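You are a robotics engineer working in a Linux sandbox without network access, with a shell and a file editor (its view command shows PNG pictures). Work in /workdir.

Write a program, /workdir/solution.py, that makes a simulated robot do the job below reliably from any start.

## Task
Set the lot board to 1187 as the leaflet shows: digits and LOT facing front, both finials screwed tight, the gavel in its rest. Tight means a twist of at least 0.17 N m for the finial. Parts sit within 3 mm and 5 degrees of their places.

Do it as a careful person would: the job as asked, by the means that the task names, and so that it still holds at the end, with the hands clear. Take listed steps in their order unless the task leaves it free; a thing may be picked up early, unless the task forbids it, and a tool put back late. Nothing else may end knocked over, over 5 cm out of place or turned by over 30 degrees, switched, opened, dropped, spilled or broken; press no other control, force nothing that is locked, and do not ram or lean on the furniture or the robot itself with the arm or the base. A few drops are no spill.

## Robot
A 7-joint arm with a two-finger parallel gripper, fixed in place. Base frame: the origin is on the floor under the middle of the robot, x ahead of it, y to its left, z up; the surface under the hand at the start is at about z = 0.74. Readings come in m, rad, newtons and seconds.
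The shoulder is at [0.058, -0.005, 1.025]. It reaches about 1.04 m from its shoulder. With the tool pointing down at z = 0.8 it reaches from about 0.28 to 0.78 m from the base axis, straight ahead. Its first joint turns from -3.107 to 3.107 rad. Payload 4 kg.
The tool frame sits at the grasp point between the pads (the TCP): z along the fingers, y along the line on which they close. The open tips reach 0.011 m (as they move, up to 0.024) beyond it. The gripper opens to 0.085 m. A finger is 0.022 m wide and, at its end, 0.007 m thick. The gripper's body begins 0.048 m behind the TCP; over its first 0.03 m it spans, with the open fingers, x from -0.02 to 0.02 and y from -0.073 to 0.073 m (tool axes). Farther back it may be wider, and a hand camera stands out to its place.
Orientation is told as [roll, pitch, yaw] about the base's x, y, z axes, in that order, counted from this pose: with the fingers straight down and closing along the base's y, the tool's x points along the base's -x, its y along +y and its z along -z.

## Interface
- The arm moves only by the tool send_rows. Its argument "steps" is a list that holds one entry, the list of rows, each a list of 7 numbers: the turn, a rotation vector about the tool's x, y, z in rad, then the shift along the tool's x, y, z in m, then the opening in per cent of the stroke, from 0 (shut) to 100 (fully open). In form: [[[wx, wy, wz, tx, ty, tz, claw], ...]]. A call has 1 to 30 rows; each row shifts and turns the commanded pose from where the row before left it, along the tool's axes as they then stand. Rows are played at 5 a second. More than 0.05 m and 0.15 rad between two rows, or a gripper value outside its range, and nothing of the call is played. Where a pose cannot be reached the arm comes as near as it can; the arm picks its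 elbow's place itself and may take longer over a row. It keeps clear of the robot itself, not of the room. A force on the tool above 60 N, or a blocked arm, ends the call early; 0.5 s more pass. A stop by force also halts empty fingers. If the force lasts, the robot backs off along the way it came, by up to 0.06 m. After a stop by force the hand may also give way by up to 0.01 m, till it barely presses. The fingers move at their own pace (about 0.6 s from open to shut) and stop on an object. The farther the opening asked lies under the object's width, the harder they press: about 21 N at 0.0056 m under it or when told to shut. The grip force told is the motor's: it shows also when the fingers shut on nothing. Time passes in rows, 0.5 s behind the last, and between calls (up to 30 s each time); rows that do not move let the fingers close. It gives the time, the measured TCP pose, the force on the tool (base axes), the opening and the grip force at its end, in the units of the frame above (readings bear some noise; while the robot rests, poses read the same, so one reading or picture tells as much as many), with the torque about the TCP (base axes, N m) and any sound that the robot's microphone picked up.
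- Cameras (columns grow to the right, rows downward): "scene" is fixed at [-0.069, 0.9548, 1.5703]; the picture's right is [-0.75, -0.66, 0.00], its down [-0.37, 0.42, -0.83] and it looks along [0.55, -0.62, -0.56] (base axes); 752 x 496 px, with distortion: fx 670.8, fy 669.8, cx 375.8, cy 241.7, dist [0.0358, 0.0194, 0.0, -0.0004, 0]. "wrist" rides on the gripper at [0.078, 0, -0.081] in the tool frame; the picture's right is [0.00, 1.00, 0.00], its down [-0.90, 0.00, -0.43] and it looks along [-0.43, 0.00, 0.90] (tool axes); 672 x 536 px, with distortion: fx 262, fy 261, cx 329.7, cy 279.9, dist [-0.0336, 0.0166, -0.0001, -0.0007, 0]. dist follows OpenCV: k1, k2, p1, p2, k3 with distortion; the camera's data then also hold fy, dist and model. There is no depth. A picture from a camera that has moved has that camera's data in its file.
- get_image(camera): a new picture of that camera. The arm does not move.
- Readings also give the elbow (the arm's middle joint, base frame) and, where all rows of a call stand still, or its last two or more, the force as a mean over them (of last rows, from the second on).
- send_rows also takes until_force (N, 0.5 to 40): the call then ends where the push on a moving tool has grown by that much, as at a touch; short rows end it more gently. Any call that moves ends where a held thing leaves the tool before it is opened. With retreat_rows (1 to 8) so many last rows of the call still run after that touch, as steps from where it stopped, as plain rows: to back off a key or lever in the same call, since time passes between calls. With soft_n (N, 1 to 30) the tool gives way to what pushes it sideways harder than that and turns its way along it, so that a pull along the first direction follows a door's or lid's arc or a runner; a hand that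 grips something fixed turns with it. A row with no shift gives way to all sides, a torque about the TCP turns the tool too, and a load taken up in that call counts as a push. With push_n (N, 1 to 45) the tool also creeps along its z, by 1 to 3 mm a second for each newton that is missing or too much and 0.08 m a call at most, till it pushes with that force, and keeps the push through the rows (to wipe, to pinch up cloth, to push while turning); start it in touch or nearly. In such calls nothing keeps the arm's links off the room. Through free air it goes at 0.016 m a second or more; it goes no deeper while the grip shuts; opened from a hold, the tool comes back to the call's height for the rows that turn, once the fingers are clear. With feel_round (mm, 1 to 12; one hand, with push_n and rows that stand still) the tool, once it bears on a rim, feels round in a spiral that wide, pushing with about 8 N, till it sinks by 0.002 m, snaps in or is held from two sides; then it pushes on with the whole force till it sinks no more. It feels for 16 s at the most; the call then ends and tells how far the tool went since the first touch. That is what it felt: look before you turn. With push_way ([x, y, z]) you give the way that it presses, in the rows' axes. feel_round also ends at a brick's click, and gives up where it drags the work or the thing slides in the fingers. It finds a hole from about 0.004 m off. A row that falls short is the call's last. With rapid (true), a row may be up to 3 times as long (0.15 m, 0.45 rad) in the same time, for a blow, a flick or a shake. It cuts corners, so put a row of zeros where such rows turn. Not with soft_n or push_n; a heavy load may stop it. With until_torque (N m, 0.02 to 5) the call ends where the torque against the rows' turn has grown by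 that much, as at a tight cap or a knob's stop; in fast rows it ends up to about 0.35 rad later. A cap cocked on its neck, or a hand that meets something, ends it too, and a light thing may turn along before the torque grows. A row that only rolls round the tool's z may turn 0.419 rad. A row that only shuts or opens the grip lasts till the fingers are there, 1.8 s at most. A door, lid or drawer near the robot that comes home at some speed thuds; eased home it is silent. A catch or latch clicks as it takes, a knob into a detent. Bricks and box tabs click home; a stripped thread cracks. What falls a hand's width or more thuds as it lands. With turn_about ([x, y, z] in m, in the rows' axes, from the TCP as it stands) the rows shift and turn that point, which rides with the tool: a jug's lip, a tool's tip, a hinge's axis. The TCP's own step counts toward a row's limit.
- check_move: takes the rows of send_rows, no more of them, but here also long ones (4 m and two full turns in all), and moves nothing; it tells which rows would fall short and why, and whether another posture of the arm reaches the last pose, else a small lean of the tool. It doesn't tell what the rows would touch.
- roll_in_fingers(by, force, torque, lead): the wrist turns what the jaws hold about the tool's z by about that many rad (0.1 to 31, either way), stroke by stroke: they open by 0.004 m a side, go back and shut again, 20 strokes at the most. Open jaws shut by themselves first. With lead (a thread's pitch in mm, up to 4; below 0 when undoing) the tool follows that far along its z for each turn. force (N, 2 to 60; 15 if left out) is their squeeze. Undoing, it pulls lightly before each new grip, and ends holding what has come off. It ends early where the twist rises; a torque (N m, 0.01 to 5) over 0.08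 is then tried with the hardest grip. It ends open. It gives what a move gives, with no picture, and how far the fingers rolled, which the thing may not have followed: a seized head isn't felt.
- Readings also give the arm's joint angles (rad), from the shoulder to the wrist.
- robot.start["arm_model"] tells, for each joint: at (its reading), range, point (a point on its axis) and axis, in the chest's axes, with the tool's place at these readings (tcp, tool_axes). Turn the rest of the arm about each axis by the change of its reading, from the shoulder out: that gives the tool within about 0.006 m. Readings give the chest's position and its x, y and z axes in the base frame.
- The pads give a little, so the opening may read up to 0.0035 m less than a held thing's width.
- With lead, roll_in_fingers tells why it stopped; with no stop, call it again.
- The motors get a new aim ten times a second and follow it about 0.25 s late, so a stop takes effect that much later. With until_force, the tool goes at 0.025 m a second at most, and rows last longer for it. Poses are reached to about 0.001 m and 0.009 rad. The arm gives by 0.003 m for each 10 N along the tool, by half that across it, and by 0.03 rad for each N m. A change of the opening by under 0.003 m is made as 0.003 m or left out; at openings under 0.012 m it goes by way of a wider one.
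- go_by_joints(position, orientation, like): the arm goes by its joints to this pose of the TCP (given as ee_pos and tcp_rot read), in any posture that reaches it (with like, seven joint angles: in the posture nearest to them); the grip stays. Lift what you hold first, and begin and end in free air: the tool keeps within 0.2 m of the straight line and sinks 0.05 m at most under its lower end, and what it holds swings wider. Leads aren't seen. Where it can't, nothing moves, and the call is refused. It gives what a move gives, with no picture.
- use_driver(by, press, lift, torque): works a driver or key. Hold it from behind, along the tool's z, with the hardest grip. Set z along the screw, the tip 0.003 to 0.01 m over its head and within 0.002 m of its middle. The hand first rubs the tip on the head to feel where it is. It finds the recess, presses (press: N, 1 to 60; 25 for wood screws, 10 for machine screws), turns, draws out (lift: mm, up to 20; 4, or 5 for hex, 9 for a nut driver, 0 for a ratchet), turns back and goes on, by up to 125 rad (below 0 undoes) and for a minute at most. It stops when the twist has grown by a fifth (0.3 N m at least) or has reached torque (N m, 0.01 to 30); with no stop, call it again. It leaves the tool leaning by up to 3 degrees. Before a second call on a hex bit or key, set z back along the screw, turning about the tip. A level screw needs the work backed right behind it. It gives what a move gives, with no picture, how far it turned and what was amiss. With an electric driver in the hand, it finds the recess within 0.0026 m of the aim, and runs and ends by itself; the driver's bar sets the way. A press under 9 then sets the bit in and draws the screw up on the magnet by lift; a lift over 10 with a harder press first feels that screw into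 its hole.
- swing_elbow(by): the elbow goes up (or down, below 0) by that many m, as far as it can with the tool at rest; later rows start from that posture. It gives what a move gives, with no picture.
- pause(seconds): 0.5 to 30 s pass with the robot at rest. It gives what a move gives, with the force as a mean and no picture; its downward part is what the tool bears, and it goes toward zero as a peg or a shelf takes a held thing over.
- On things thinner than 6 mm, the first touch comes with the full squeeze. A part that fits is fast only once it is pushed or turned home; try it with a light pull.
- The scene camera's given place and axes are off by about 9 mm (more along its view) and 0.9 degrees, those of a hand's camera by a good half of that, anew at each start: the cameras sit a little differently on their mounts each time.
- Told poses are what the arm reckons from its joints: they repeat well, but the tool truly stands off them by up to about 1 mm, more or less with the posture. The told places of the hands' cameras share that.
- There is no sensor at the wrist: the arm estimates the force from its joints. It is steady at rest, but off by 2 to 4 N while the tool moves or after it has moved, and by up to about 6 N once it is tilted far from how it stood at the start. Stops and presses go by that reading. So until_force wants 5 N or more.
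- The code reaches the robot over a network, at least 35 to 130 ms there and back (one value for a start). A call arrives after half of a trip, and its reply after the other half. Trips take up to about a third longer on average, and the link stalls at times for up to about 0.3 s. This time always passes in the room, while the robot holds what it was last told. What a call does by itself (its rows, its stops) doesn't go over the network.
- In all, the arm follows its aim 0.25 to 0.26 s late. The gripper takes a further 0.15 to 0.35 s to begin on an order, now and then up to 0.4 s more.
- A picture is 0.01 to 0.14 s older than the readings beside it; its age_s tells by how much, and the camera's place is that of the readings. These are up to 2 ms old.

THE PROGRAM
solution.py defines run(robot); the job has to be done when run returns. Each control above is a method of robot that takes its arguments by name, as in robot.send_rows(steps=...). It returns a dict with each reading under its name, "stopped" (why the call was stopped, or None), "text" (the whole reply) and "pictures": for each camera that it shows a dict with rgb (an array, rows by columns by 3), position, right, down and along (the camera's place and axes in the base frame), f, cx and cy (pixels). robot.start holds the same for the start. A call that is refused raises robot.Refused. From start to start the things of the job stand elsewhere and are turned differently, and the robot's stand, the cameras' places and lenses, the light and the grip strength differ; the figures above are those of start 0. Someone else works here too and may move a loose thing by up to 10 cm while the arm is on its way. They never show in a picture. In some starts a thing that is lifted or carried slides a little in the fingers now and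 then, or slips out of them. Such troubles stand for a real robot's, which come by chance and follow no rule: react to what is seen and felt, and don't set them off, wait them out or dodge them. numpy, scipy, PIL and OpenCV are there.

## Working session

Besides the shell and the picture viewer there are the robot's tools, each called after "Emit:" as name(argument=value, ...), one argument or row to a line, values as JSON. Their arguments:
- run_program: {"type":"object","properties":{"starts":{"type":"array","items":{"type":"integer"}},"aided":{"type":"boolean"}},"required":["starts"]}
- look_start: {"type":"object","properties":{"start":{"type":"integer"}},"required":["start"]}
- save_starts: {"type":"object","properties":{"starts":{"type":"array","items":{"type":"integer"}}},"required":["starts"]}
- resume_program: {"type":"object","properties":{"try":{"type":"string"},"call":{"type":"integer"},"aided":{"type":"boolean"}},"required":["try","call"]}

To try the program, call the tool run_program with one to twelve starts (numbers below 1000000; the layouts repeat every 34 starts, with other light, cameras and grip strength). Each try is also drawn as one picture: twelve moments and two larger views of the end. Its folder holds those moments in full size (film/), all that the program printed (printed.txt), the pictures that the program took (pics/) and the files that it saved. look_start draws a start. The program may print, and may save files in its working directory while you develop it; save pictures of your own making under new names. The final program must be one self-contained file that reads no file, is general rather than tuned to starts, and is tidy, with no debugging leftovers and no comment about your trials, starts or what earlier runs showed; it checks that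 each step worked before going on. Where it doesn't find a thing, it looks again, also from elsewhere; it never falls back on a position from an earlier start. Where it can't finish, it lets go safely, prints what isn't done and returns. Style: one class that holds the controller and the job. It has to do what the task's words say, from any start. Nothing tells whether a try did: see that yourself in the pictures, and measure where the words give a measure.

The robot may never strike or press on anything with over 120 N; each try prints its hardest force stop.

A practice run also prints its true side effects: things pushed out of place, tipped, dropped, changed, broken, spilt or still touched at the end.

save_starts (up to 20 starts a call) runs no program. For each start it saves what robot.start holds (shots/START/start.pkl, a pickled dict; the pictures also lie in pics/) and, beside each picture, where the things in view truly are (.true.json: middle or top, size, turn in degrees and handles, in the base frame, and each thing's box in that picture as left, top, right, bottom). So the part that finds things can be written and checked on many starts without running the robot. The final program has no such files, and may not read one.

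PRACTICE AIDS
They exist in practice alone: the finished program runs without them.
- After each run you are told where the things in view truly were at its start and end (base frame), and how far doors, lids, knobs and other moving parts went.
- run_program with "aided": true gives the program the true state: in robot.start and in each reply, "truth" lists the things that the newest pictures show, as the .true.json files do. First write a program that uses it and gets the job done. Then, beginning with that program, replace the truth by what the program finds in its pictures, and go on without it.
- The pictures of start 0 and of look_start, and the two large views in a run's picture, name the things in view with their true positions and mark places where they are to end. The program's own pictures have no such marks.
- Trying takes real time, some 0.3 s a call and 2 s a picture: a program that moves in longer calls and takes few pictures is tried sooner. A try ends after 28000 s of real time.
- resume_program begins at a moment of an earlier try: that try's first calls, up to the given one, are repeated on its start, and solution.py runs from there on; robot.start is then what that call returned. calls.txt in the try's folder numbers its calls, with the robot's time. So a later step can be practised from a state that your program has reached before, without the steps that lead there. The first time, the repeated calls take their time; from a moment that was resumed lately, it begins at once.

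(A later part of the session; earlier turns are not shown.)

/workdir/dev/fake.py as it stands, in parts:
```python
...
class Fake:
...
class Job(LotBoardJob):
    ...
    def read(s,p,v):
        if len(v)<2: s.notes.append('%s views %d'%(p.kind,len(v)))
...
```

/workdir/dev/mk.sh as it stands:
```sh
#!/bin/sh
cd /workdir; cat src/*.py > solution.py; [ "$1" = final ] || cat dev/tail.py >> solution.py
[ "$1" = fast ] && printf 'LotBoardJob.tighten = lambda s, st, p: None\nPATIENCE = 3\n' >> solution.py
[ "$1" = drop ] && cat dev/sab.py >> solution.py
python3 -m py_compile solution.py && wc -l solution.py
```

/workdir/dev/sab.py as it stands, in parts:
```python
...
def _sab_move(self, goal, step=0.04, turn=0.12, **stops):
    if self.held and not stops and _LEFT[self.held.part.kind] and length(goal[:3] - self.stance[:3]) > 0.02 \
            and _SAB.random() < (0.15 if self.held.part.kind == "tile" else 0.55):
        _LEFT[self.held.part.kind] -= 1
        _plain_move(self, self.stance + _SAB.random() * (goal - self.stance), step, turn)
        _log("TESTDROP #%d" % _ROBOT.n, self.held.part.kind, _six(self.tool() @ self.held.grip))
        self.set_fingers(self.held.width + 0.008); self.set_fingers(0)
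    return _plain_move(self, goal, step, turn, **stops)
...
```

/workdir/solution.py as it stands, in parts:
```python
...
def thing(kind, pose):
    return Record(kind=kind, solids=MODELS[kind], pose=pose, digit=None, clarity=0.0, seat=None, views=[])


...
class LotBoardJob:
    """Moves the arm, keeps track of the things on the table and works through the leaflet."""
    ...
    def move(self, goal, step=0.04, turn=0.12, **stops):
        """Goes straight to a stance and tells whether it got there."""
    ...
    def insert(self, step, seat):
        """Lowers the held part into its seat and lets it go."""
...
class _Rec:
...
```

Emit:
run_program(
  starts=[32,33,2,4,6,8,10,13,17,19,21,28],
  aided=true,
)

```text
start 32: the program ran to its end; ended at 13 s after 2 calls; force stops 0; side effects: none; picture: runs/024_start32/film.png
truly, at the start (base frame, m): number one tile middle [0.477, 0.466, 0.783], turned -64.0 degrees; number one tile middle [0.598, 0.402, 0.783], turned -87.0 degrees; number eight tile middle [0.591, 0.526, 0.783], turned -87.0 degrees; number seven tile middle [0.449, 0.521, 0.783], turned -64.0 degrees; header rail middle [0.582, -0.137, 0.755], turned -90.0 degrees; gavel middle [0.417, -0.126, 0.753], turned -113.0 degrees; finial middle [0.671, -0.013, 0.752], turned -149.0 degrees; finial middle [0.649, -0.131, 0.756], turned -60.0 degrees; lot board middle [0.53, 0.2, 0.808], turned -90.0 degrees
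truly, at the end (base frame, m): number one tile middle [0.477, 0.466, 0.783], turned -64.0 degrees; number one tile middle [0.598, 0.402, 0.783], turned -87.0 degrees; number eight tile middle [0.591, 0.526, 0.783], turned -87.0 degrees; number seven tile middle [0.449, 0.521, 0.783], turned -64.0 degrees; header rail middle [0.582, -0.137, 0.755], turned -90.0 degrees; gavel middle [0.417, -0.126, 0.753], turned -113.0 degrees; finial middle [0.671, -0.013, 0.752], turned -149.0 degrees; finial middle [0.649, -0.131, 0.756], turned -60.0 degrees; lot board middle [0.53, 0.2, 0.808], turned -90.0 degrees; number four tile middle [0.504, 0.41, 0.783], turned -64.0 degrees; leaflet middle [0.799, 0.295, 0.873], turned -72.0 degrees
^^^^^^^^^^^^^^^^^^^^^^^^^^^^^^
  File "solution.py", line 1569, in _sab_move
    return _plain_move(self, goal, step, turn, **stops)
  File "solution.py", line 1536, in g
    show(self, r, *a, **k); return r
    ~~~~^^^^^^^^^^^^^^^^^^
TypeError: _move() takes 3 positional arguments but 5 were given

start 33: the program ran to its end; ended at 6 s after 2 calls; force stops 0; side effects: none; picture: runs/024_start33/film.png
truly, at the start (base frame, m): number one tile middle [0.437, 0.407, 0.783], turned -65.0 degrees; number one tile middle [0.659, 0.268, 0.783], turned -88.0 degrees; number eight tile middle [0.654, 0.392, 0.783], turned -88.0 degrees; number seven tile middle [0.411, 0.464, 0.783], turned -65.0 degrees; header rail middle [0.594, -0.2, 0.755], turned -93.0 degrees; gavel middle [0.491, -0.23, 0.753], turned -93.0 degrees; finial middle [0.642, -0.027, 0.756], turned -73.0 degrees; finial middle [0.653, -0.152, 0.752], turned 97.0 degrees; lot board middle [0.53, 0.1, 0.808], turned -90.0 degrees; number four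 tile middle [0.463, 0.351, 0.783], turned -65.0 degrees; leaflet middle [0.811, 0.118, 0.873], turned -86.0 degrees; number three tile middle [0.657, 0.33, 0.783], turned -88.0 degrees
truly, at the end (base frame, m): number one tile middle [0.437, 0.407, 0.783], turned -65.0 degrees; number one tile middle [0.659, 0.268, 0.783], turned -88.0 degrees; number eight tile middle [0.654, 0.392, 0.783], turned -88.0 degrees; number seven tile middle [0.411, 0.464, 0.783], turned -65.0 degrees; header rail middle [0.594, -0.2, 0.755], turned -93.0 degrees; gavel middle [0.491, -0.23, 0.753], turned -93.0 degrees; finial middle [0.642, -0.027, 0.756], turned -73.0 degrees; finial middle [0.653, -0.152, 0.752], turned 97.0 degrees; lot board middle [0.53, 0.1, 0.808], turned -90.0 degrees; number four tile middle [0.463, 0.351, 0.783], turned -65.0 degrees; number three tile middle [0.657, 0.33, 0.783], turned -88.0 degrees; tile holder middle [0.437, 0.407, 0.751], turned -65.0 degrees; tile holder middle [0.657, 0.33, 0.751], turned -88.0 degrees; leaflet middle [0.811, 0.118, 0.873], turned -86.0 degrees
^^^^^^^^^^^^^^^^^^^^^^^^^^^^^^
  File "solution.py", line 1569, in _sab_move
    return _plain_move(self, goal, step, turn, **stops)
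  File "solution.py", line 1536, in g
    show(self, r, *a, **k); return r
    ~~~~^^^^^^^^^^^^^^^^^^
TypeError: _move() takes 3 positional arguments but 5 were given

start 2: the program ran to its end; ended at 5 s after 2 calls; force stops 0; side effects: none; picture: runs/024_start2/film.png
truly, at the start (base frame, m): number one tile middle [0.45, 0.31, 0.783], turned -71.0 degrees; number one tile middle [0.676, 0.246, 0.783], turned -104.0 degrees; number eight tile middle [0.706, 0.366, 0.783], turned -104.0 degrees; number seven tile middle [0.43, 0.368, 0.783], turned -71.0 degrees; header rail middle [0.705, -0.203, 0.755], turned 97.0 degrees; gavel middle [0.418, -0.26, 0.753], turned -106.0 degrees; finial middle [0.591, -0.159, 0.756], turned -101.0 degrees; finial middle [0.563, -0.203, 0.756], turned -76.0 degrees; number four tile middle [0.471, 0.251, 0.783], turned -71.0 degrees; lot board middle [0.53, 0.05, 0.808], turned -90.0 degrees; tile holder middle [0.45, 0.31, 0.751], turned -71.0 degrees; number three tile middle [0.691, 0.306, 0.783], turned -104.0 degrees; tile holder middle [0.691, 0.306, 0.751], turned -104.0 degrees
truly, at the end (base frame, m): number one tile middle [0.45, 0.31, 0.783], turned -71.0 degrees; number one tile middle [0.676, 0.246, 0.783], turned -104.0 degrees; number eight tile middle [0.706, 0.366, 0.783], turned -104.0 degrees; number seven tile middle [0.43, 0.368, 0.783], turned -71.0 degrees; header rail middle [0.705, -0.203, 0.755], turned 97.0 degrees; gavel middle [0.418, -0.26, 0.753], turned -106.0 degrees; finial middle [0.591, -0.159, 0.756], turned -101.0 degrees; finial middle [0.563, -0.203, 0.756], turned -76.0 degrees; number four tile middle [0.471, 0.251, 0.783], turned -71.0 degrees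; lot board middle [0.53, 0.05, 0.808], turned -90.0 degrees; tile holder middle [0.45, 0.31, 0.751], turned -71.0 degrees; number three tile middle [0.691, 0.306, 0.783], turned -104.0 degrees; tile holder middle [0.691, 0.306, 0.751], turned -104.0 degrees
^^^^^^^^^^^^^^^^^^^^^^^^^^^^^^
  File "solution.py", line 1569, in _sab_move
    return _plain_move(self, goal, step, turn, **stops)
  File "solution.py", line 1536, in g
    show(self, r, *a, **k); return r
    ~~~~^^^^^^^^^^^^^^^^^^
TypeError: _move() takes 3 positional arguments but 5 were given

start 4: the program ran to its end; ended at 5 s after 2 calls; force stops 0; side effects: none; picture: runs/024_start4/film.png
truly, at the start (base frame, m): number one tile middle [0.478, 0.327, 0.783], turned -101.0 degrees; number one tile middle [0.614, 0.346, 0.783], turned -84.0 degrees; number eight tile middle [0.6, 0.469, 0.783], turned -84.0 degrees; number seven tile middle [0.49, 0.388, 0.783], turned -101.0 degrees; header rail middle [0.444, 0.084, 0.755], turned 121.0 degrees; gavel middle [0.529, -0.174, 0.753], turned -59.0 degrees; finial middle [0.757, -0.092, 0.756], turned -54.0 degrees; finial middle [0.766, -0.154, 0.752], turned 50.0 degrees; number four tile middle [0.467, 0.266, 0.783], turned -101.0 degrees; tile holder middle [0.478, 0.327, 0.751], turned -101.0 degrees; number three tile middle [0.607, 0.407, 0.783], turned -84.0 degrees; lot board middle [0.63, 0.1, 0.808], turned -90.0 degrees; tile holder middle [0.607, 0.407, 0.751], turned -84.0 degrees
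truly, at the end (base frame, m): number one tile middle [0.478, 0.327, 0.783], turned -101.0 degrees; number one tile middle [0.614, 0.346, 0.783], turned -84.0 degrees; number eight tile middle [0.6, 0.469, 0.783], turned -84.0 degrees; number seven tile middle [0.49, 0.388, 0.783], turned -101.0 degrees; header rail middle [0.444, 0.084, 0.755], turned 121.0 degrees; gavel middle [0.529, -0.174, 0.753], turned -59.0 degrees; finial middle [0.757, -0.092, 0.756], turned -54.0 degrees; finial middle [0.766, -0.154, 0.752], turned 50.0 degrees; number four tile middle [0.467, 0.266, 0.783], turned -101.0 degrees; lot board middle [0.63, 0.1, 0.808], turned -90.0 degrees; tile holder middle [0.478, 0.327, 0.751], turned -101.0 degrees; number three tile middle [0.607, 0.407, 0.783], turned -84.0 degrees; tile holder middle [0.607, 0.407, 0.751], turned -84.0 degrees
^^^^^^^^^^^^^^^^^^^^^^^^^^^^^^
  File "solution.py", line 1569, in _sab_move
    return _plain_move(self, goal, step, turn, **stops)
  File "solution.py", line 1536, in g
    show(self, r, *a, **k); return r
    ~~~~^^^^^^^^^^^^^^^^^^
TypeError: _move() takes 3 positional arguments but 5 were given

start 6: the program ran to its end; ended at 5 s after 2 calls; force stops 0; side effects: none; picture: runs/024_start6/film.png
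truly, at the start (base frame, m): number one tile middle [0.424, 0.41, 0.783], turned -122.0 degrees; number one tile middle [0.558, 0.32, 0.783], turned -96.0 degrees; number eight tile middle [0.571, 0.443, 0.783], turned -96.0 degrees; number seven tile middle [0.457, 0.463, 0.783], turned -122.0 degrees; header rail middle [0.579, -0.256, 0.755], turned 93.0 degrees; gavel middle [0.375, -0.138, 0.753], turned -109.0 degrees; finial middle [0.682, -0.138, 0.752], turned 157.0 degrees; finial middle [0.651, -0.217, 0.756], turned -76.0 degrees; number four tile middle [0.391, 0.358, 0.783], turned -122.0 degrees; lot board middle [0.53, 0.1, 0.808], turned -90.0 degrees; number three tile middle [0.565, 0.381, 0.783], turned -96.0 degrees; tile holder middle [0.565, 0.381, 0.751], turned -96.0 degrees; leaflet middle [0.739, 0.139, 0.873], turned -86.0 degrees; tile holder middle [0.424, 0.41, 0.751], turned -122.0 degrees
truly, at the end (base frame, m): number one tile middle [0.424, 0.41, 0.783], turned -122.0 degrees; number one tile middle [0.558, 0.32, 0.783], turned -96.0 degrees; number eight tile middle [0.571, 0.443, 0.783], turned -96.0 degrees; number seven tile middle [0.457, 0.463, 0.783], turned -122.0 degrees; header rail middle [0.579, -0.256, 0.755], turned 93.0 degrees; gavel middle [0.375, -0.138, 0.753], turned -109.0 degrees; finial middle [0.682, -0.138, 0.752], turned 157.0 degrees; finial middle [0.651, -0.217, 0.756], turned -76.0 degrees; lot board middle [0.53, 0.1, 0.808], turned -90.0 degrees; number four tile middle [0.391, 0.358, 0.783], turned -122.0 degrees; leaflet middle [0.739, 0.139, 0.873], turned -86.0 degrees; number three tile middle [0.565, 0.381, 0.783], turned -96.0 degrees; tile holder middle [0.565, 0.381, 0.751], turned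 -96.0 degrees; tile holder middle [0.424, 0.41, 0.751], turned -122.0 degrees
^^^^^^^^^^^^^^^^^^^^^^^^^^^^^^
  File "solution.py", line 1569, in _sab_move
    return _plain_move(self, goal, step, turn, **stops)
  File "solution.py", line 1536, in g
    show(self, r, *a, **k); return r
    ~~~~^^^^^^^^^^^^^^^^^^
TypeError: _move() takes 3 positional arguments but 5 were given

start 8: the program ran to its end; ended at 1 s after 1 calls; force stops 0; side effects: none; picture: runs/024_start8/film.png
truly, at the start (base frame, m): number one tile middle [0.457, 0.327, 0.783], turned -79.0 degrees; number one tile middle [0.597, 0.286, 0.783], turned -117.0 degrees; number eight tile middle [0.654, 0.397, 0.783], turned -117.0 degrees; number seven tile middle [0.445, 0.388, 0.783], turned -79.0 degrees; header rail middle [0.58, -0.265, 0.755], turned -90.0 degrees; gavel middle [0.398, -0.235, 0.753], turned -60.0 degrees; finial middle [0.69, -0.191, 0.756], turned -93.0 degrees; finial middle [0.644, -0.118, 0.752], turned 41.0 degrees; number four tile middle [0.469, 0.266, 0.783], turned -79.0 degrees; lot board middle [0.53, 0.05, 0.808], turned -90.0 degrees; number three tile middle [0.625, 0.341, 0.783], turned -117.0 degrees; tile holder middle [0.457, 0.327, 0.751], turned -79.0 degrees; tile holder middle [0.625, 0.341, 0.751], turned -117.0 degrees; leaflet middle [0.827, 0.121, 0.873], turned -93.0 degrees
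truly, at the end (base frame, m): number one tile middle [0.457, 0.327, 0.783], turned -79.0 degrees; number one tile middle [0.597, 0.286, 0.783], turned -117.0 degrees; number eight tile middle [0.654, 0.397, 0.783], turned -117.0 degrees; number seven tile middle [0.445, 0.388, 0.783], turned -79.0 degrees; header rail middle [0.58, -0.265, 0.755], turned -90.0 degrees; gavel middle [0.398, -0.235, 0.753], turned -60.0 degrees; finial middle [0.69, -0.191, 0.756], turned -93.0 degrees; finial middle [0.644, -0.118, 0.752], turned 41.0 degrees; number four tile middle [0.469, 0.266, 0.783], turned -79.0 degrees; lot board middle [0.53, 0.05, 0.808], turned -90.0 degrees; number three tile middle [0.625, 0.341, 0.783], turned -117.0 degrees; tile holder middle [0.457, 0.327, 0.751], turned -79.0 degrees; tile holder middle [0.625, 0.341, 0.751], turned -117.0 degrees; leaflet middle [0.827, 0.121, 0.873], turned -93.0 degrees
^^^^^^^^^^^^^^^^^^^^^^^^^^^^^^
  File "solution.py", line 1569, in _sab_move
    return _plain_move(self, goal, step, turn, **stops)
  File "solution.py", line 1536, in g
    show(self, r, *a, **k); return r
    ~~~~^^^^^^^^^^^^^^^^^^
TypeError: _move() takes 3 positional arguments but 5 were given

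start 10: the program ran to its end; ended at 14 s after 2 calls; force stops 0; side effects: none; picture: runs/024_start10/film.png
truly, at the start (base frame, m): number one tile middle [0.422, 0.281, 0.783], turned -82.0 degrees; number one tile middle [0.666, 0.315, 0.783], turned -98.0 degrees; number eight tile middle [0.683, 0.438, 0.783], turned -98.0 degrees; number seven tile middle [0.414, 0.343, 0.783], turned -82.0 degrees; header rail middle [0.64, -0.203, 0.755], turned -90.0 degrees; gavel middle [0.538, -0.185, 0.753], turned -97.0 degrees; finial middle [0.695, -0.086, 0.756], turned -76.0 degrees; finial middle [0.699, -0.157, 0.756], turned -83.0 degrees; lot board middle [0.58, 0.1, 0.808], turned -90.0 degrees; leaflet middle [0.856, 0.017, 0.873], turned -81.0 degrees; number four tile middle [0.431, 0.22, 0.783], turned -82.0 degrees
truly, at the end (base frame, m): number one tile middle [0.422, 0.281, 0.783], turned -82.0 degrees; number one tile middle [0.666, 0.315, 0.783], turned -98.0 degrees; number eight tile middle [0.683, 0.438, 0.783], turned -98.0 degrees; number seven tile middle [0.414, 0.343, 0.783], turned -82.0 degrees; header rail middle [0.64, -0.203, 0.755], turned -90.0 degrees; gavel middle [0.538, -0.185, 0.753], turned -97.0 degrees; finial middle [0.695, -0.086, 0.756], turned -76.0 degrees; finial middle [0.699, -0.157, 0.756], turned -83.0 degrees; number four tile middle [0.431, 0.22, 0.783], turned -82.0 degrees; lot board middle [0.58, 0.1, 0.808], turned -90.0 degrees; tile holder middle [0.422, 0.281, 0.751], turned -82.0 degrees; number three tile middle [0.675, 0.377, 0.783], turned -98.0 degrees
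^^^^^^^^^^^^^^^^^^^^^^^^^^^^^^
  File "solution.py", line 1569, in _sab_move
    return _plain_move(self, goal, step, turn, **stops)
  File "solution.py", line 1536, in g
    show(self, r, *a, **k); return r
    ~~~~^^^^^^^^^^^^^^^^^^
TypeError: _move() takes 3 positional arguments but 5 were given

start 13: the program ran to its end; ended at 13 s after 2 calls; force stops 0; side effects: none; picture: runs/024_start13/film.png
truly, at the start (base frame, m): number one tile middle [0.518, 0.343, 0.783], turned -100.0 degrees; number one tile middle [0.652, 0.305, 0.783], turned -88.0 degrees; number eight tile middle [0.648, 0.429, 0.783], turned -88.0 degrees; number seven tile middle [0.528, 0.404, 0.783], turned -100.0 degrees; header rail middle [0.645, -0.294, 0.755], turned -88.0 degrees; gavel middle [0.508, -0.241, 0.753], turned -101.0 degrees; finial middle [0.71, -0.059, 0.752], turned 13.0 degrees; finial middle [0.728, -0.172, 0.752], turned -29.0 degrees; lot board middle [0.58, 0.05, 0.808], turned -90.0 degrees
truly, at the end (base frame, m): number one tile middle [0.518, 0.343, 0.783], turned -100.0 degrees; number one tile middle [0.652, 0.305, 0.783], turned -88.0 degrees; number eight tile middle [0.648, 0.429, 0.783], turned -88.0 degrees; number seven tile middle [0.528, 0.404, 0.783], turned -100.0 degrees; header rail middle [0.645, -0.294, 0.755], turned -88.0 degrees; gavel middle [0.508, -0.241, 0.753], turned -101.0 degrees; finial middle [0.71, -0.059, 0.752], turned 13.0 degrees; finial middle [0.728, -0.172, 0.752], turned -29.0 degrees; number four tile middle [0.507, 0.282, 0.783], turned -100.0 degrees; lot board middle [0.58, 0.05, 0.808], turned -90.0 degrees; tile holder middle [0.518, 0.343, 0.751], turned -100.0 degrees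; number three tile middle [0.65, 0.367, 0.783], turned -88.0 degrees; tile holder middle [0.65, 0.367, 0.751], turned -88.0 degrees
^^^^^^^^^^^^^^^^^^^^^^^^^^^^^^
  File "solution.py", line 1569, in _sab_move
    return _plain_move(self, goal, step, turn, **stops)
  File "solution.py", line 1536, in g
    show(self, r, *a, **k); return r
    ~~~~^^^^^^^^^^^^^^^^^^
TypeError: _move() takes 3 positional arguments but 5 were given

start 17: the program ran to its end; ended at 13 s after 2 calls; force stops 0; side effects: none; picture: runs/024_start17/film.png
truly, at the start (base frame, m): number one tile middle [0.442, 0.285, 0.783], turned -83.0 degrees; number one tile middle [0.549, 0.28, 0.783], turned -103.0 degrees; number eight tile middle [0.576, 0.401, 0.783], turned -103.0 degrees; number seven tile middle [0.434, 0.346, 0.783], turned -83.0 degrees; header rail middle [0.621, -0.295, 0.755], turned -91.0 degrees; gavel middle [0.418, -0.172, 0.753], turned -75.0 degrees; finial middle [0.807, -0.143, 0.756], turned -103.0 degrees; finial middle [0.707, -0.212, 0.752], turned -121.0 degrees; lot board middle [0.58, 0.05, 0.808], turned -90.0 degrees
truly, at the end (base frame, m): number one tile middle [0.442, 0.285, 0.783], turned -83.0 degrees; number one tile middle [0.549, 0.28, 0.783], turned -103.0 degrees; number eight tile middle [0.576, 0.401, 0.783], turned -103.0 degrees; number seven tile middle [0.434, 0.346, 0.783], turned -83.0 degrees; header rail middle [0.621, -0.295, 0.755], turned -91.0 degrees; gavel middle [0.418, -0.172, 0.753], turned -75.0 degrees; finial middle [0.807, -0.143, 0.756], turned -103.0 degrees; finial middle [0.707, -0.212, 0.752], turned -121.0 degrees; number four tile middle [0.45, 0.223, 0.783], turned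 -83.0 degrees; lot board middle [0.58, 0.05, 0.808], turned -90.0 degrees; tile holder middle [0.442, 0.285, 0.751], turned -83.0 degrees; number three tile middle [0.563, 0.34, 0.783], turned -103.0 degrees; tile holder middle [0.563, 0.34, 0.751], turned -103.0 degrees
^^^^^^^^^^^^^^^^^^^^^^^^^^^^^^
  File "solution.py", line 1569, in _sab_move
    return _plain_move(self, goal, step, turn, **stops)
  File "solution.py", line 1536, in g
    show(self, r, *a, **k); return r
    ~~~~^^^^^^^^^^^^^^^^^^
TypeError: _move() takes 3 positional arguments but 5 were given

start 19: the program ran to its end; ended at 13 s after 2 calls; force stops 0; side effects: none; picture: runs/024_start19/film.png
truly, at the start (base frame, m): number one tile middle [0.593, 0.288, 0.783], turned -84.0 degrees; number one tile middle [0.677, 0.224, 0.783], turned -91.0 degrees; number eight tile middle [0.679, 0.348, 0.783], turned -91.0 degrees; number seven tile middle [0.587, 0.35, 0.783], turned -84.0 degrees; header rail middle [0.686, -0.361, 0.755], turned -95.0 degrees; gavel middle [0.542, -0.302, 0.753], turned -110.0 degrees; finial middle [0.816, -0.216, 0.752], turned -1.0 degrees; finial middle [0.742, -0.232, 0.756], turned -115.0 degrees; lot board middle [0.63, 0.0, 0.808], turned -90.0 degrees
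truly, at the end (base frame, m): number one tile middle [0.593, 0.288, 0.783], turned -84.0 degrees; number one tile middle [0.677, 0.224, 0.783], turned -91.0 degrees; number eight tile middle [0.679, 0.348, 0.783], turned -91.0 degrees; number seven tile middle [0.587, 0.35, 0.783], turned -84.0 degrees; header rail middle [0.686, -0.361, 0.755], turned -95.0 degrees; gavel middle [0.542, -0.302, 0.753], turned -110.0 degrees; finial middle [0.816, -0.216, 0.752], turned -1.0 degrees; finial middle [0.742, -0.232, 0.756], turned -115.0 degrees; number four tile middle [0.599, 0.227, 0.783], turned -84.0 degrees; tile holder middle [0.593, 0.288, 0.751], turned -84.0 degrees; number three tile middle [0.678, 0.286, 0.783], turned -91.0 degrees; lot board middle [0.63, 0.0, 0.808], turned -90.0 degrees; tile holder middle [0.678, 0.286, 0.751], turned -91.0 degrees
^^^^^^^^^^^^^^^^^^^^^^^^^^^^^^
  File "solution.py", line 1569, in _sab_move
    return _plain_move(self, goal, step, turn, **stops)
  File "solution.py", line 1536, in g
    show(self, r, *a, **k); return r
    ~~~~^^^^^^^^^^^^^^^^^^
TypeError: _move() takes 3 positional arguments but 5 were given

start 21: the program ran to its end; ended at 5 s after 2 calls; force stops 0; side effects: none; picture: runs/024_start21/film.png
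truly, at the start (base frame, m): number one tile middle [0.477, 0.264, 0.783], turned -97.0 degrees; number one tile middle [0.626, 0.246, 0.783], turned -89.0 degrees; number eight tile middle [0.625, 0.37, 0.783], turned -89.0 degrees; number seven tile middle [0.485, 0.325, 0.783], turned -97.0 degrees; header rail middle [0.689, -0.252, 0.755], turned -87.0 degrees; gavel middle [0.577, -0.28, 0.753], turned -71.0 degrees; finial middle [0.803, -0.181, 0.756], turned -79.0 degrees; finial middle [0.765, -0.127, 0.752], turned 82.0 degrees; number four tile middle [0.469, 0.202, 0.783], turned -97.0 degrees; tile holder middle [0.477, 0.264, 0.751], turned -97.0 degrees; number three tile middle [0.625, 0.308, 0.783], turned -89.0 degrees; tile holder middle [0.625, 0.308, 0.751], turned -89.0 degrees; lot board middle [0.63, 0.05, 0.808], turned -90.0 degrees
truly, at the end (base frame, m): number one tile middle [0.477, 0.264, 0.783], turned -97.0 degrees; number one tile middle [0.626, 0.246, 0.783], turned -89.0 degrees; number eight tile middle [0.625, 0.37, 0.783], turned -89.0 degrees; number seven tile middle [0.485, 0.325, 0.783], turned -97.0 degrees; header rail middle [0.689, -0.252, 0.755], turned -87.0 degrees; gavel middle [0.577, -0.28, 0.753], turned -71.0 degrees; finial middle [0.803, -0.181, 0.756], turned -79.0 degrees; finial middle [0.765, -0.127, 0.752], turned 82.0 degrees; number four tile middle [0.469, 0.202, 0.783], turned -97.0 degrees; tile holder middle [0.477, 0.264, 0.751], turned -97.0 degrees; number three tile middle [0.625, 0.308, 0.783], turned -89.0 degrees; lot board middle [0.63, 0.05, 0.808], turned -90.0 degrees; tile holder middle [0.625, 0.308, 0.751], turned -89.0 degrees
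^^^^^^^^^^^^^^^^^^^^^^^^^^^^^^
  File "solution.py", line 1569, in _sab_move
    return _plain_move(self, goal, step, turn, **stops)
  File "solution.py", line 1536, in g
    show(self, r, *a, **k); return r
    ~~~~^^^^^^^^^^^^^^^^^^
TypeError: _move() takes 3 positional arguments but 5 were given

start 28: the program ran to its end; ended at 5 s after 2 calls; force stops 0; side effects: none; picture: runs/024_start28/film.png
truly, at the start (base frame, m): number one tile middle [0.507, 0.378, 0.783], turned -84.0 degrees; number one tile middle [0.718, 0.212, 0.783], turned -87.0 degrees; number eight tile middle [0.712, 0.336, 0.783], turned -87.0 degrees; number seven tile middle [0.501, 0.44, 0.783], turned -84.0 degrees; header rail middle [0.643, 0.009, 0.755], turned 85.0 degrees; gavel middle [0.499, -0.259, 0.753], turned -64.0 degrees; finial middle [0.616, -0.168, 0.752], turned 80.0 degrees; finial middle [0.615, -0.287, 0.756], turned -111.0 degrees; number four tile middle [0.514, 0.316, 0.783], turned -84.0 degrees; tile holder middle [0.507, 0.378, 0.751], turned -84.0 degrees; lot board middle [0.53, 0.05, 0.808], turned -90.0 degrees; number three tile middle [0.715, 0.274, 0.783], turned -87.0 degrees
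truly, at the end (base frame, m): number one tile middle [0.507, 0.378, 0.783], turned -84.0 degrees; number one tile middle [0.718, 0.212, 0.783], turned -87.0 degrees; number eight tile middle [0.712, 0.336, 0.783], turned -87.0 degrees; number seven tile middle [0.501, 0.44, 0.783], turned -84.0 degrees; header rail middle [0.643, 0.009, 0.755], turned 85.0 degrees; gavel middle [0.499, -0.259, 0.753], turned -64.0 degrees; finial middle [0.616, -0.168, 0.752], turned 80.0 degrees; finial middle [0.615, -0.287, 0.756], turned -111.0 degrees; number four tile middle [0.514, 0.316, 0.783], turned -84.0 degrees; lot board middle [0.53, 0.05, 0.808], turned -90.0 degrees; tile holder middle [0.507, 0.378, 0.751], turned -84.0 degrees; number three tile middle [0.715, 0.274, 0.783], turned -87.0 degrees; tile holder middle [0.715, 0.274, 0.751], turned -87.0 degrees
^^^^^^^^^^^^^^^^^^^^^^^^^^^^^^
  File "solution.py", line 1569, in _sab_move
    return _plain_move(self, goal, step, turn, **stops)
  File "solution.py", line 1536, in g
    show(self, r, *a, **k); return r
    ~~~~^^^^^^^^^^^^^^^^^^
TypeError: _move() takes 3 positional arguments but 5 were given
```

```bash
cd /workdir && rm -rf runs/024_* && sed -i 's/, step, turn)$/, step=step, turn=turn)/; s/goal, step, turn, \*\*stops)$/goal, step=step, turn=turn, **stops)/' dev/sab.py && cat dev/sab.py && dev/mk.sh drop && sed -n 1,60p dev/fake.py
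```

```text
# Practice only: lets go of a carried part once, to exercise the recovery.
_SAB = np.random.default_rng(int(abs(hash(_T0)) % 1e6))
_LEFT = {"tile": 1, "rail": 1, "finial": 1, "gavel": 1}
_plain_move = LotBoardJob.move
def _sab_move(self, goal, step=0.04, turn=0.12, **stops):
    if self.held and not stops and _LEFT[self.held.part.kind] and length(goal[:3] - self.stance[:3]) > 0.02 \
            and _SAB.random() < (0.15 if self.held.part.kind == "tile" else 0.55):
        _LEFT[self.held.part.kind] -= 1
        _plain_move(self, self.stance + _SAB.random() * (goal - self.stance), step=step, turn=turn)
        _log("TESTDROP #%d" % _ROBOT.n, self.held.part.kind, _six(self.tool() @ self.held.grip))
        self.set_fingers(self.held.width + 0.008); self.set_fingers(0)
    return _plain_move(self, goal, step=step, turn=turn, **stops)
LotBoardJob.move = _sab_move
LotBoardJob.tighten = lambda s, st, p: None
1571 solution.py
import sys; sys.path.insert(0,'/workdir/dev')
from lab import *
import re,traceback
WORD={'one':'1','three':'3','four':'4','seven':'7','eight':'8'}
def layout(s):
    """true things, completed from runs"""
    T={(t['name'],tuple(t['centre'])):t for t in LAY[s]}; leaf=None
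    for d in sorted(glob.glob('/workdir/runs/0[0-9][0-9]_start*')):
        if int(d.split('start')[1])%34==s and os.path.exists(d+'/log.txt'):
            for l in open(d+'/log.txt'):
                if ' leaflet None' in l and leaf is None and '008_' not in d:
                    a=np.array(re.findall(r'\[(.*?)\]',l)[0].split(),float); leaf=thing('leaflet',frame(a[:3]*MM,np.radians(a[3:])))
    out=[]
    for t in T.values():
        a=from_truth(t)
        if a is None or a.kind=='holder': continue
        if a.kind=='tile': a.digit=WORD[t['name'].split()[1]]; out+=holder_under('tile',a.pose)
        if a.kind=='finial' and t['tilt']>45: a.pose=frame(np.array(t['centre'])*(1,1,0),Z*np.radians(t['yaw']))@resting('finial',QUARTER*X)@frame(-Z*.009)
        if a.kind=='gavel': a.pose=frame(a.pose[:3,3]*(1,1,0),Z*np.radians(t['yaw']+90))@resting('gavel',.055*X)
        a.clarity=1; out.append(a)
    if not any(a.kind=='leaflet' for a in out) and leaf: out.append(leaf)
    return out
class Fake:
    class Refused(Exception): pass
    def __init__(s): s.T=pose_of(np.array([.444,.12,1.03,0,0,0])); s.w=.085; s.rows=0; s.job=None; s.start=s.r(); s.wid=0; s.carry=0
    def r(s,text=''):
        w=s.T[:3,3]-WRIST*s.T[:3,2]
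        return dict(ee_pos=s.T[:3,3].copy(),tcp_rot=Rotation.from_matrix((s.T@DOWN)[:3,:3]).as_euler('xyz'),gripper_width=s.w,stopped=None,text=text,elbow=(w+SHOULDER)/2,ft_force=[0,0,0])
    def send_rows(s,steps,**k):
        for r in steps[0]:
            assert length(np.array(r[:3]))<.15 and length(np.array(r[3:6]))<.05
            s.T=s.T@frame(r[3:6],r[:3]); s.w=r[6]*.00085 or s.wid; s.rows+=1; s.carry+=r[6]==0
            if not in_reach(s.T,-.008): print('   unreachable',stance_of(s.T),posture(s.T))
        return s.r()
    def go_by_joints(s,position,orientation,like): s.T=pose_of(np.r_[position,orientation[2],0,0]); return s.r()
    def roll_in_fingers(s,**k): s.w=.036; return s.r('torque asked for')
class Job(LotBoardJob):
    def look(s):
        s.mounts.append([*MOUNT[:3,3],*turn_of(MOUNT)]); return Record(hand=Record(pose=s.tool()))
    def read(s,p,v):
        if len(v)<2: s.notes.append('%s views %d'%(p.kind,len(v)))
    def pick(s,part,plan):
        s.robot.wid=plan.way.width; a=stance_of(plan.pose@plan.way.tool); b=stance_of((s.board.pose@plan.seat if plan.rest is None else plan.rest)@plan.way.tool)
        s.notes.append('%s%d>%d%s%s'%(part.kind[0],np.degrees(length(a[4:])),np.degrees(length(b[4:])),'R'*(plan.rest is not None),'!'*(plan.gap<.015)+'!!'*(s.caution<1))); super().pick(part,plan)
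    def put_down(s,rest):
        p=s.held.part; super().put_down(rest)
        if p.kind=='finial' and rest[2,2]>.8: p.pose=frame(rest[:3,3]*(1,1,0))@resting('finial',0*X)
    def attempt(s,a,*k):
        try: a(*k)
        except Setback as e: s.notes.append('SETBACK %s @%s'%(e,'/'.join(f.name for f in traceback.extract_tb(e.__traceback__)[-3:]))); return False
        return True
def run1(s,things=None):
    things=things or layout(s)
    kinds=[a.kind for a in things]
    rb=Fake(); J=Job(rb); J.notes=[]
    if 'board' not in kinds: return 'no board'
    J.steps=[st for st in J.steps if any(a.kind==st.kind and a.digit==st.digit for a in things)]
    S.search=lambda kind,v,known,h=(): [a for a in things if (a.kind==kind or kind=='tile' and a.kind=='holder') and not any(a is b for b in known)]
    S.best_fit=lambda kind,poses,*a: (.9,poses[0]); S.fit=lambda *a,**k: np.eye(4); S.PATIENCE=1; S.belief=lambda *a:.9; S.print=lambda *a:None
    t=time.time(); J.run(); return ' '.join(n for n in J.notes if 'views 9' not in n)+' rows %d carry %d %.0fs'%(rb.rows,rb.carry,time.time()-t)+('' if 'leaflet' in kinds else ' (no leaflet)')
```

```bash
mkdir -p /tmp/sm && cd /tmp/sm && cat > t.py <<'EOF'
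import sys; sys.path.insert(0,'/workdir/dev')
import fake, types, numpy as np
M=types.ModuleType('M'); exec(compile(open('/workdir/solution.py').read(),'sol','exec'),M.__dict__)
rb=fake.Fake(); rb.r0=rb.r; rb.r=lambda text='':dict(rb.r0(text),moment=[0,0,0]); M._ROBOT=M._Rec(rb); j=M.LotBoardJob(M._ROBOT)
j.move(j.stance+np.r_[0.05,0,0,0,0,0])
j.held=M.Record(part=M.thing('rail',np.eye(4)),width=0.026,grip=np.eye(4))
try:
    for k in range(20): j.move(j.stance+np.r_[0.05*(-1)**k,0,0,0,0,0],step=0.03)
except M.Setback as e: print('setback',e)
print(open('log.txt').read())
EOF
python3 t.py
```

```text
setback the part slipped out of the fingers
TESTDROP #2 rail [ 538.6  120.  1030.     0.   180.     0. ]
SETBACK #5 in move the part slipped out of the fingers
```

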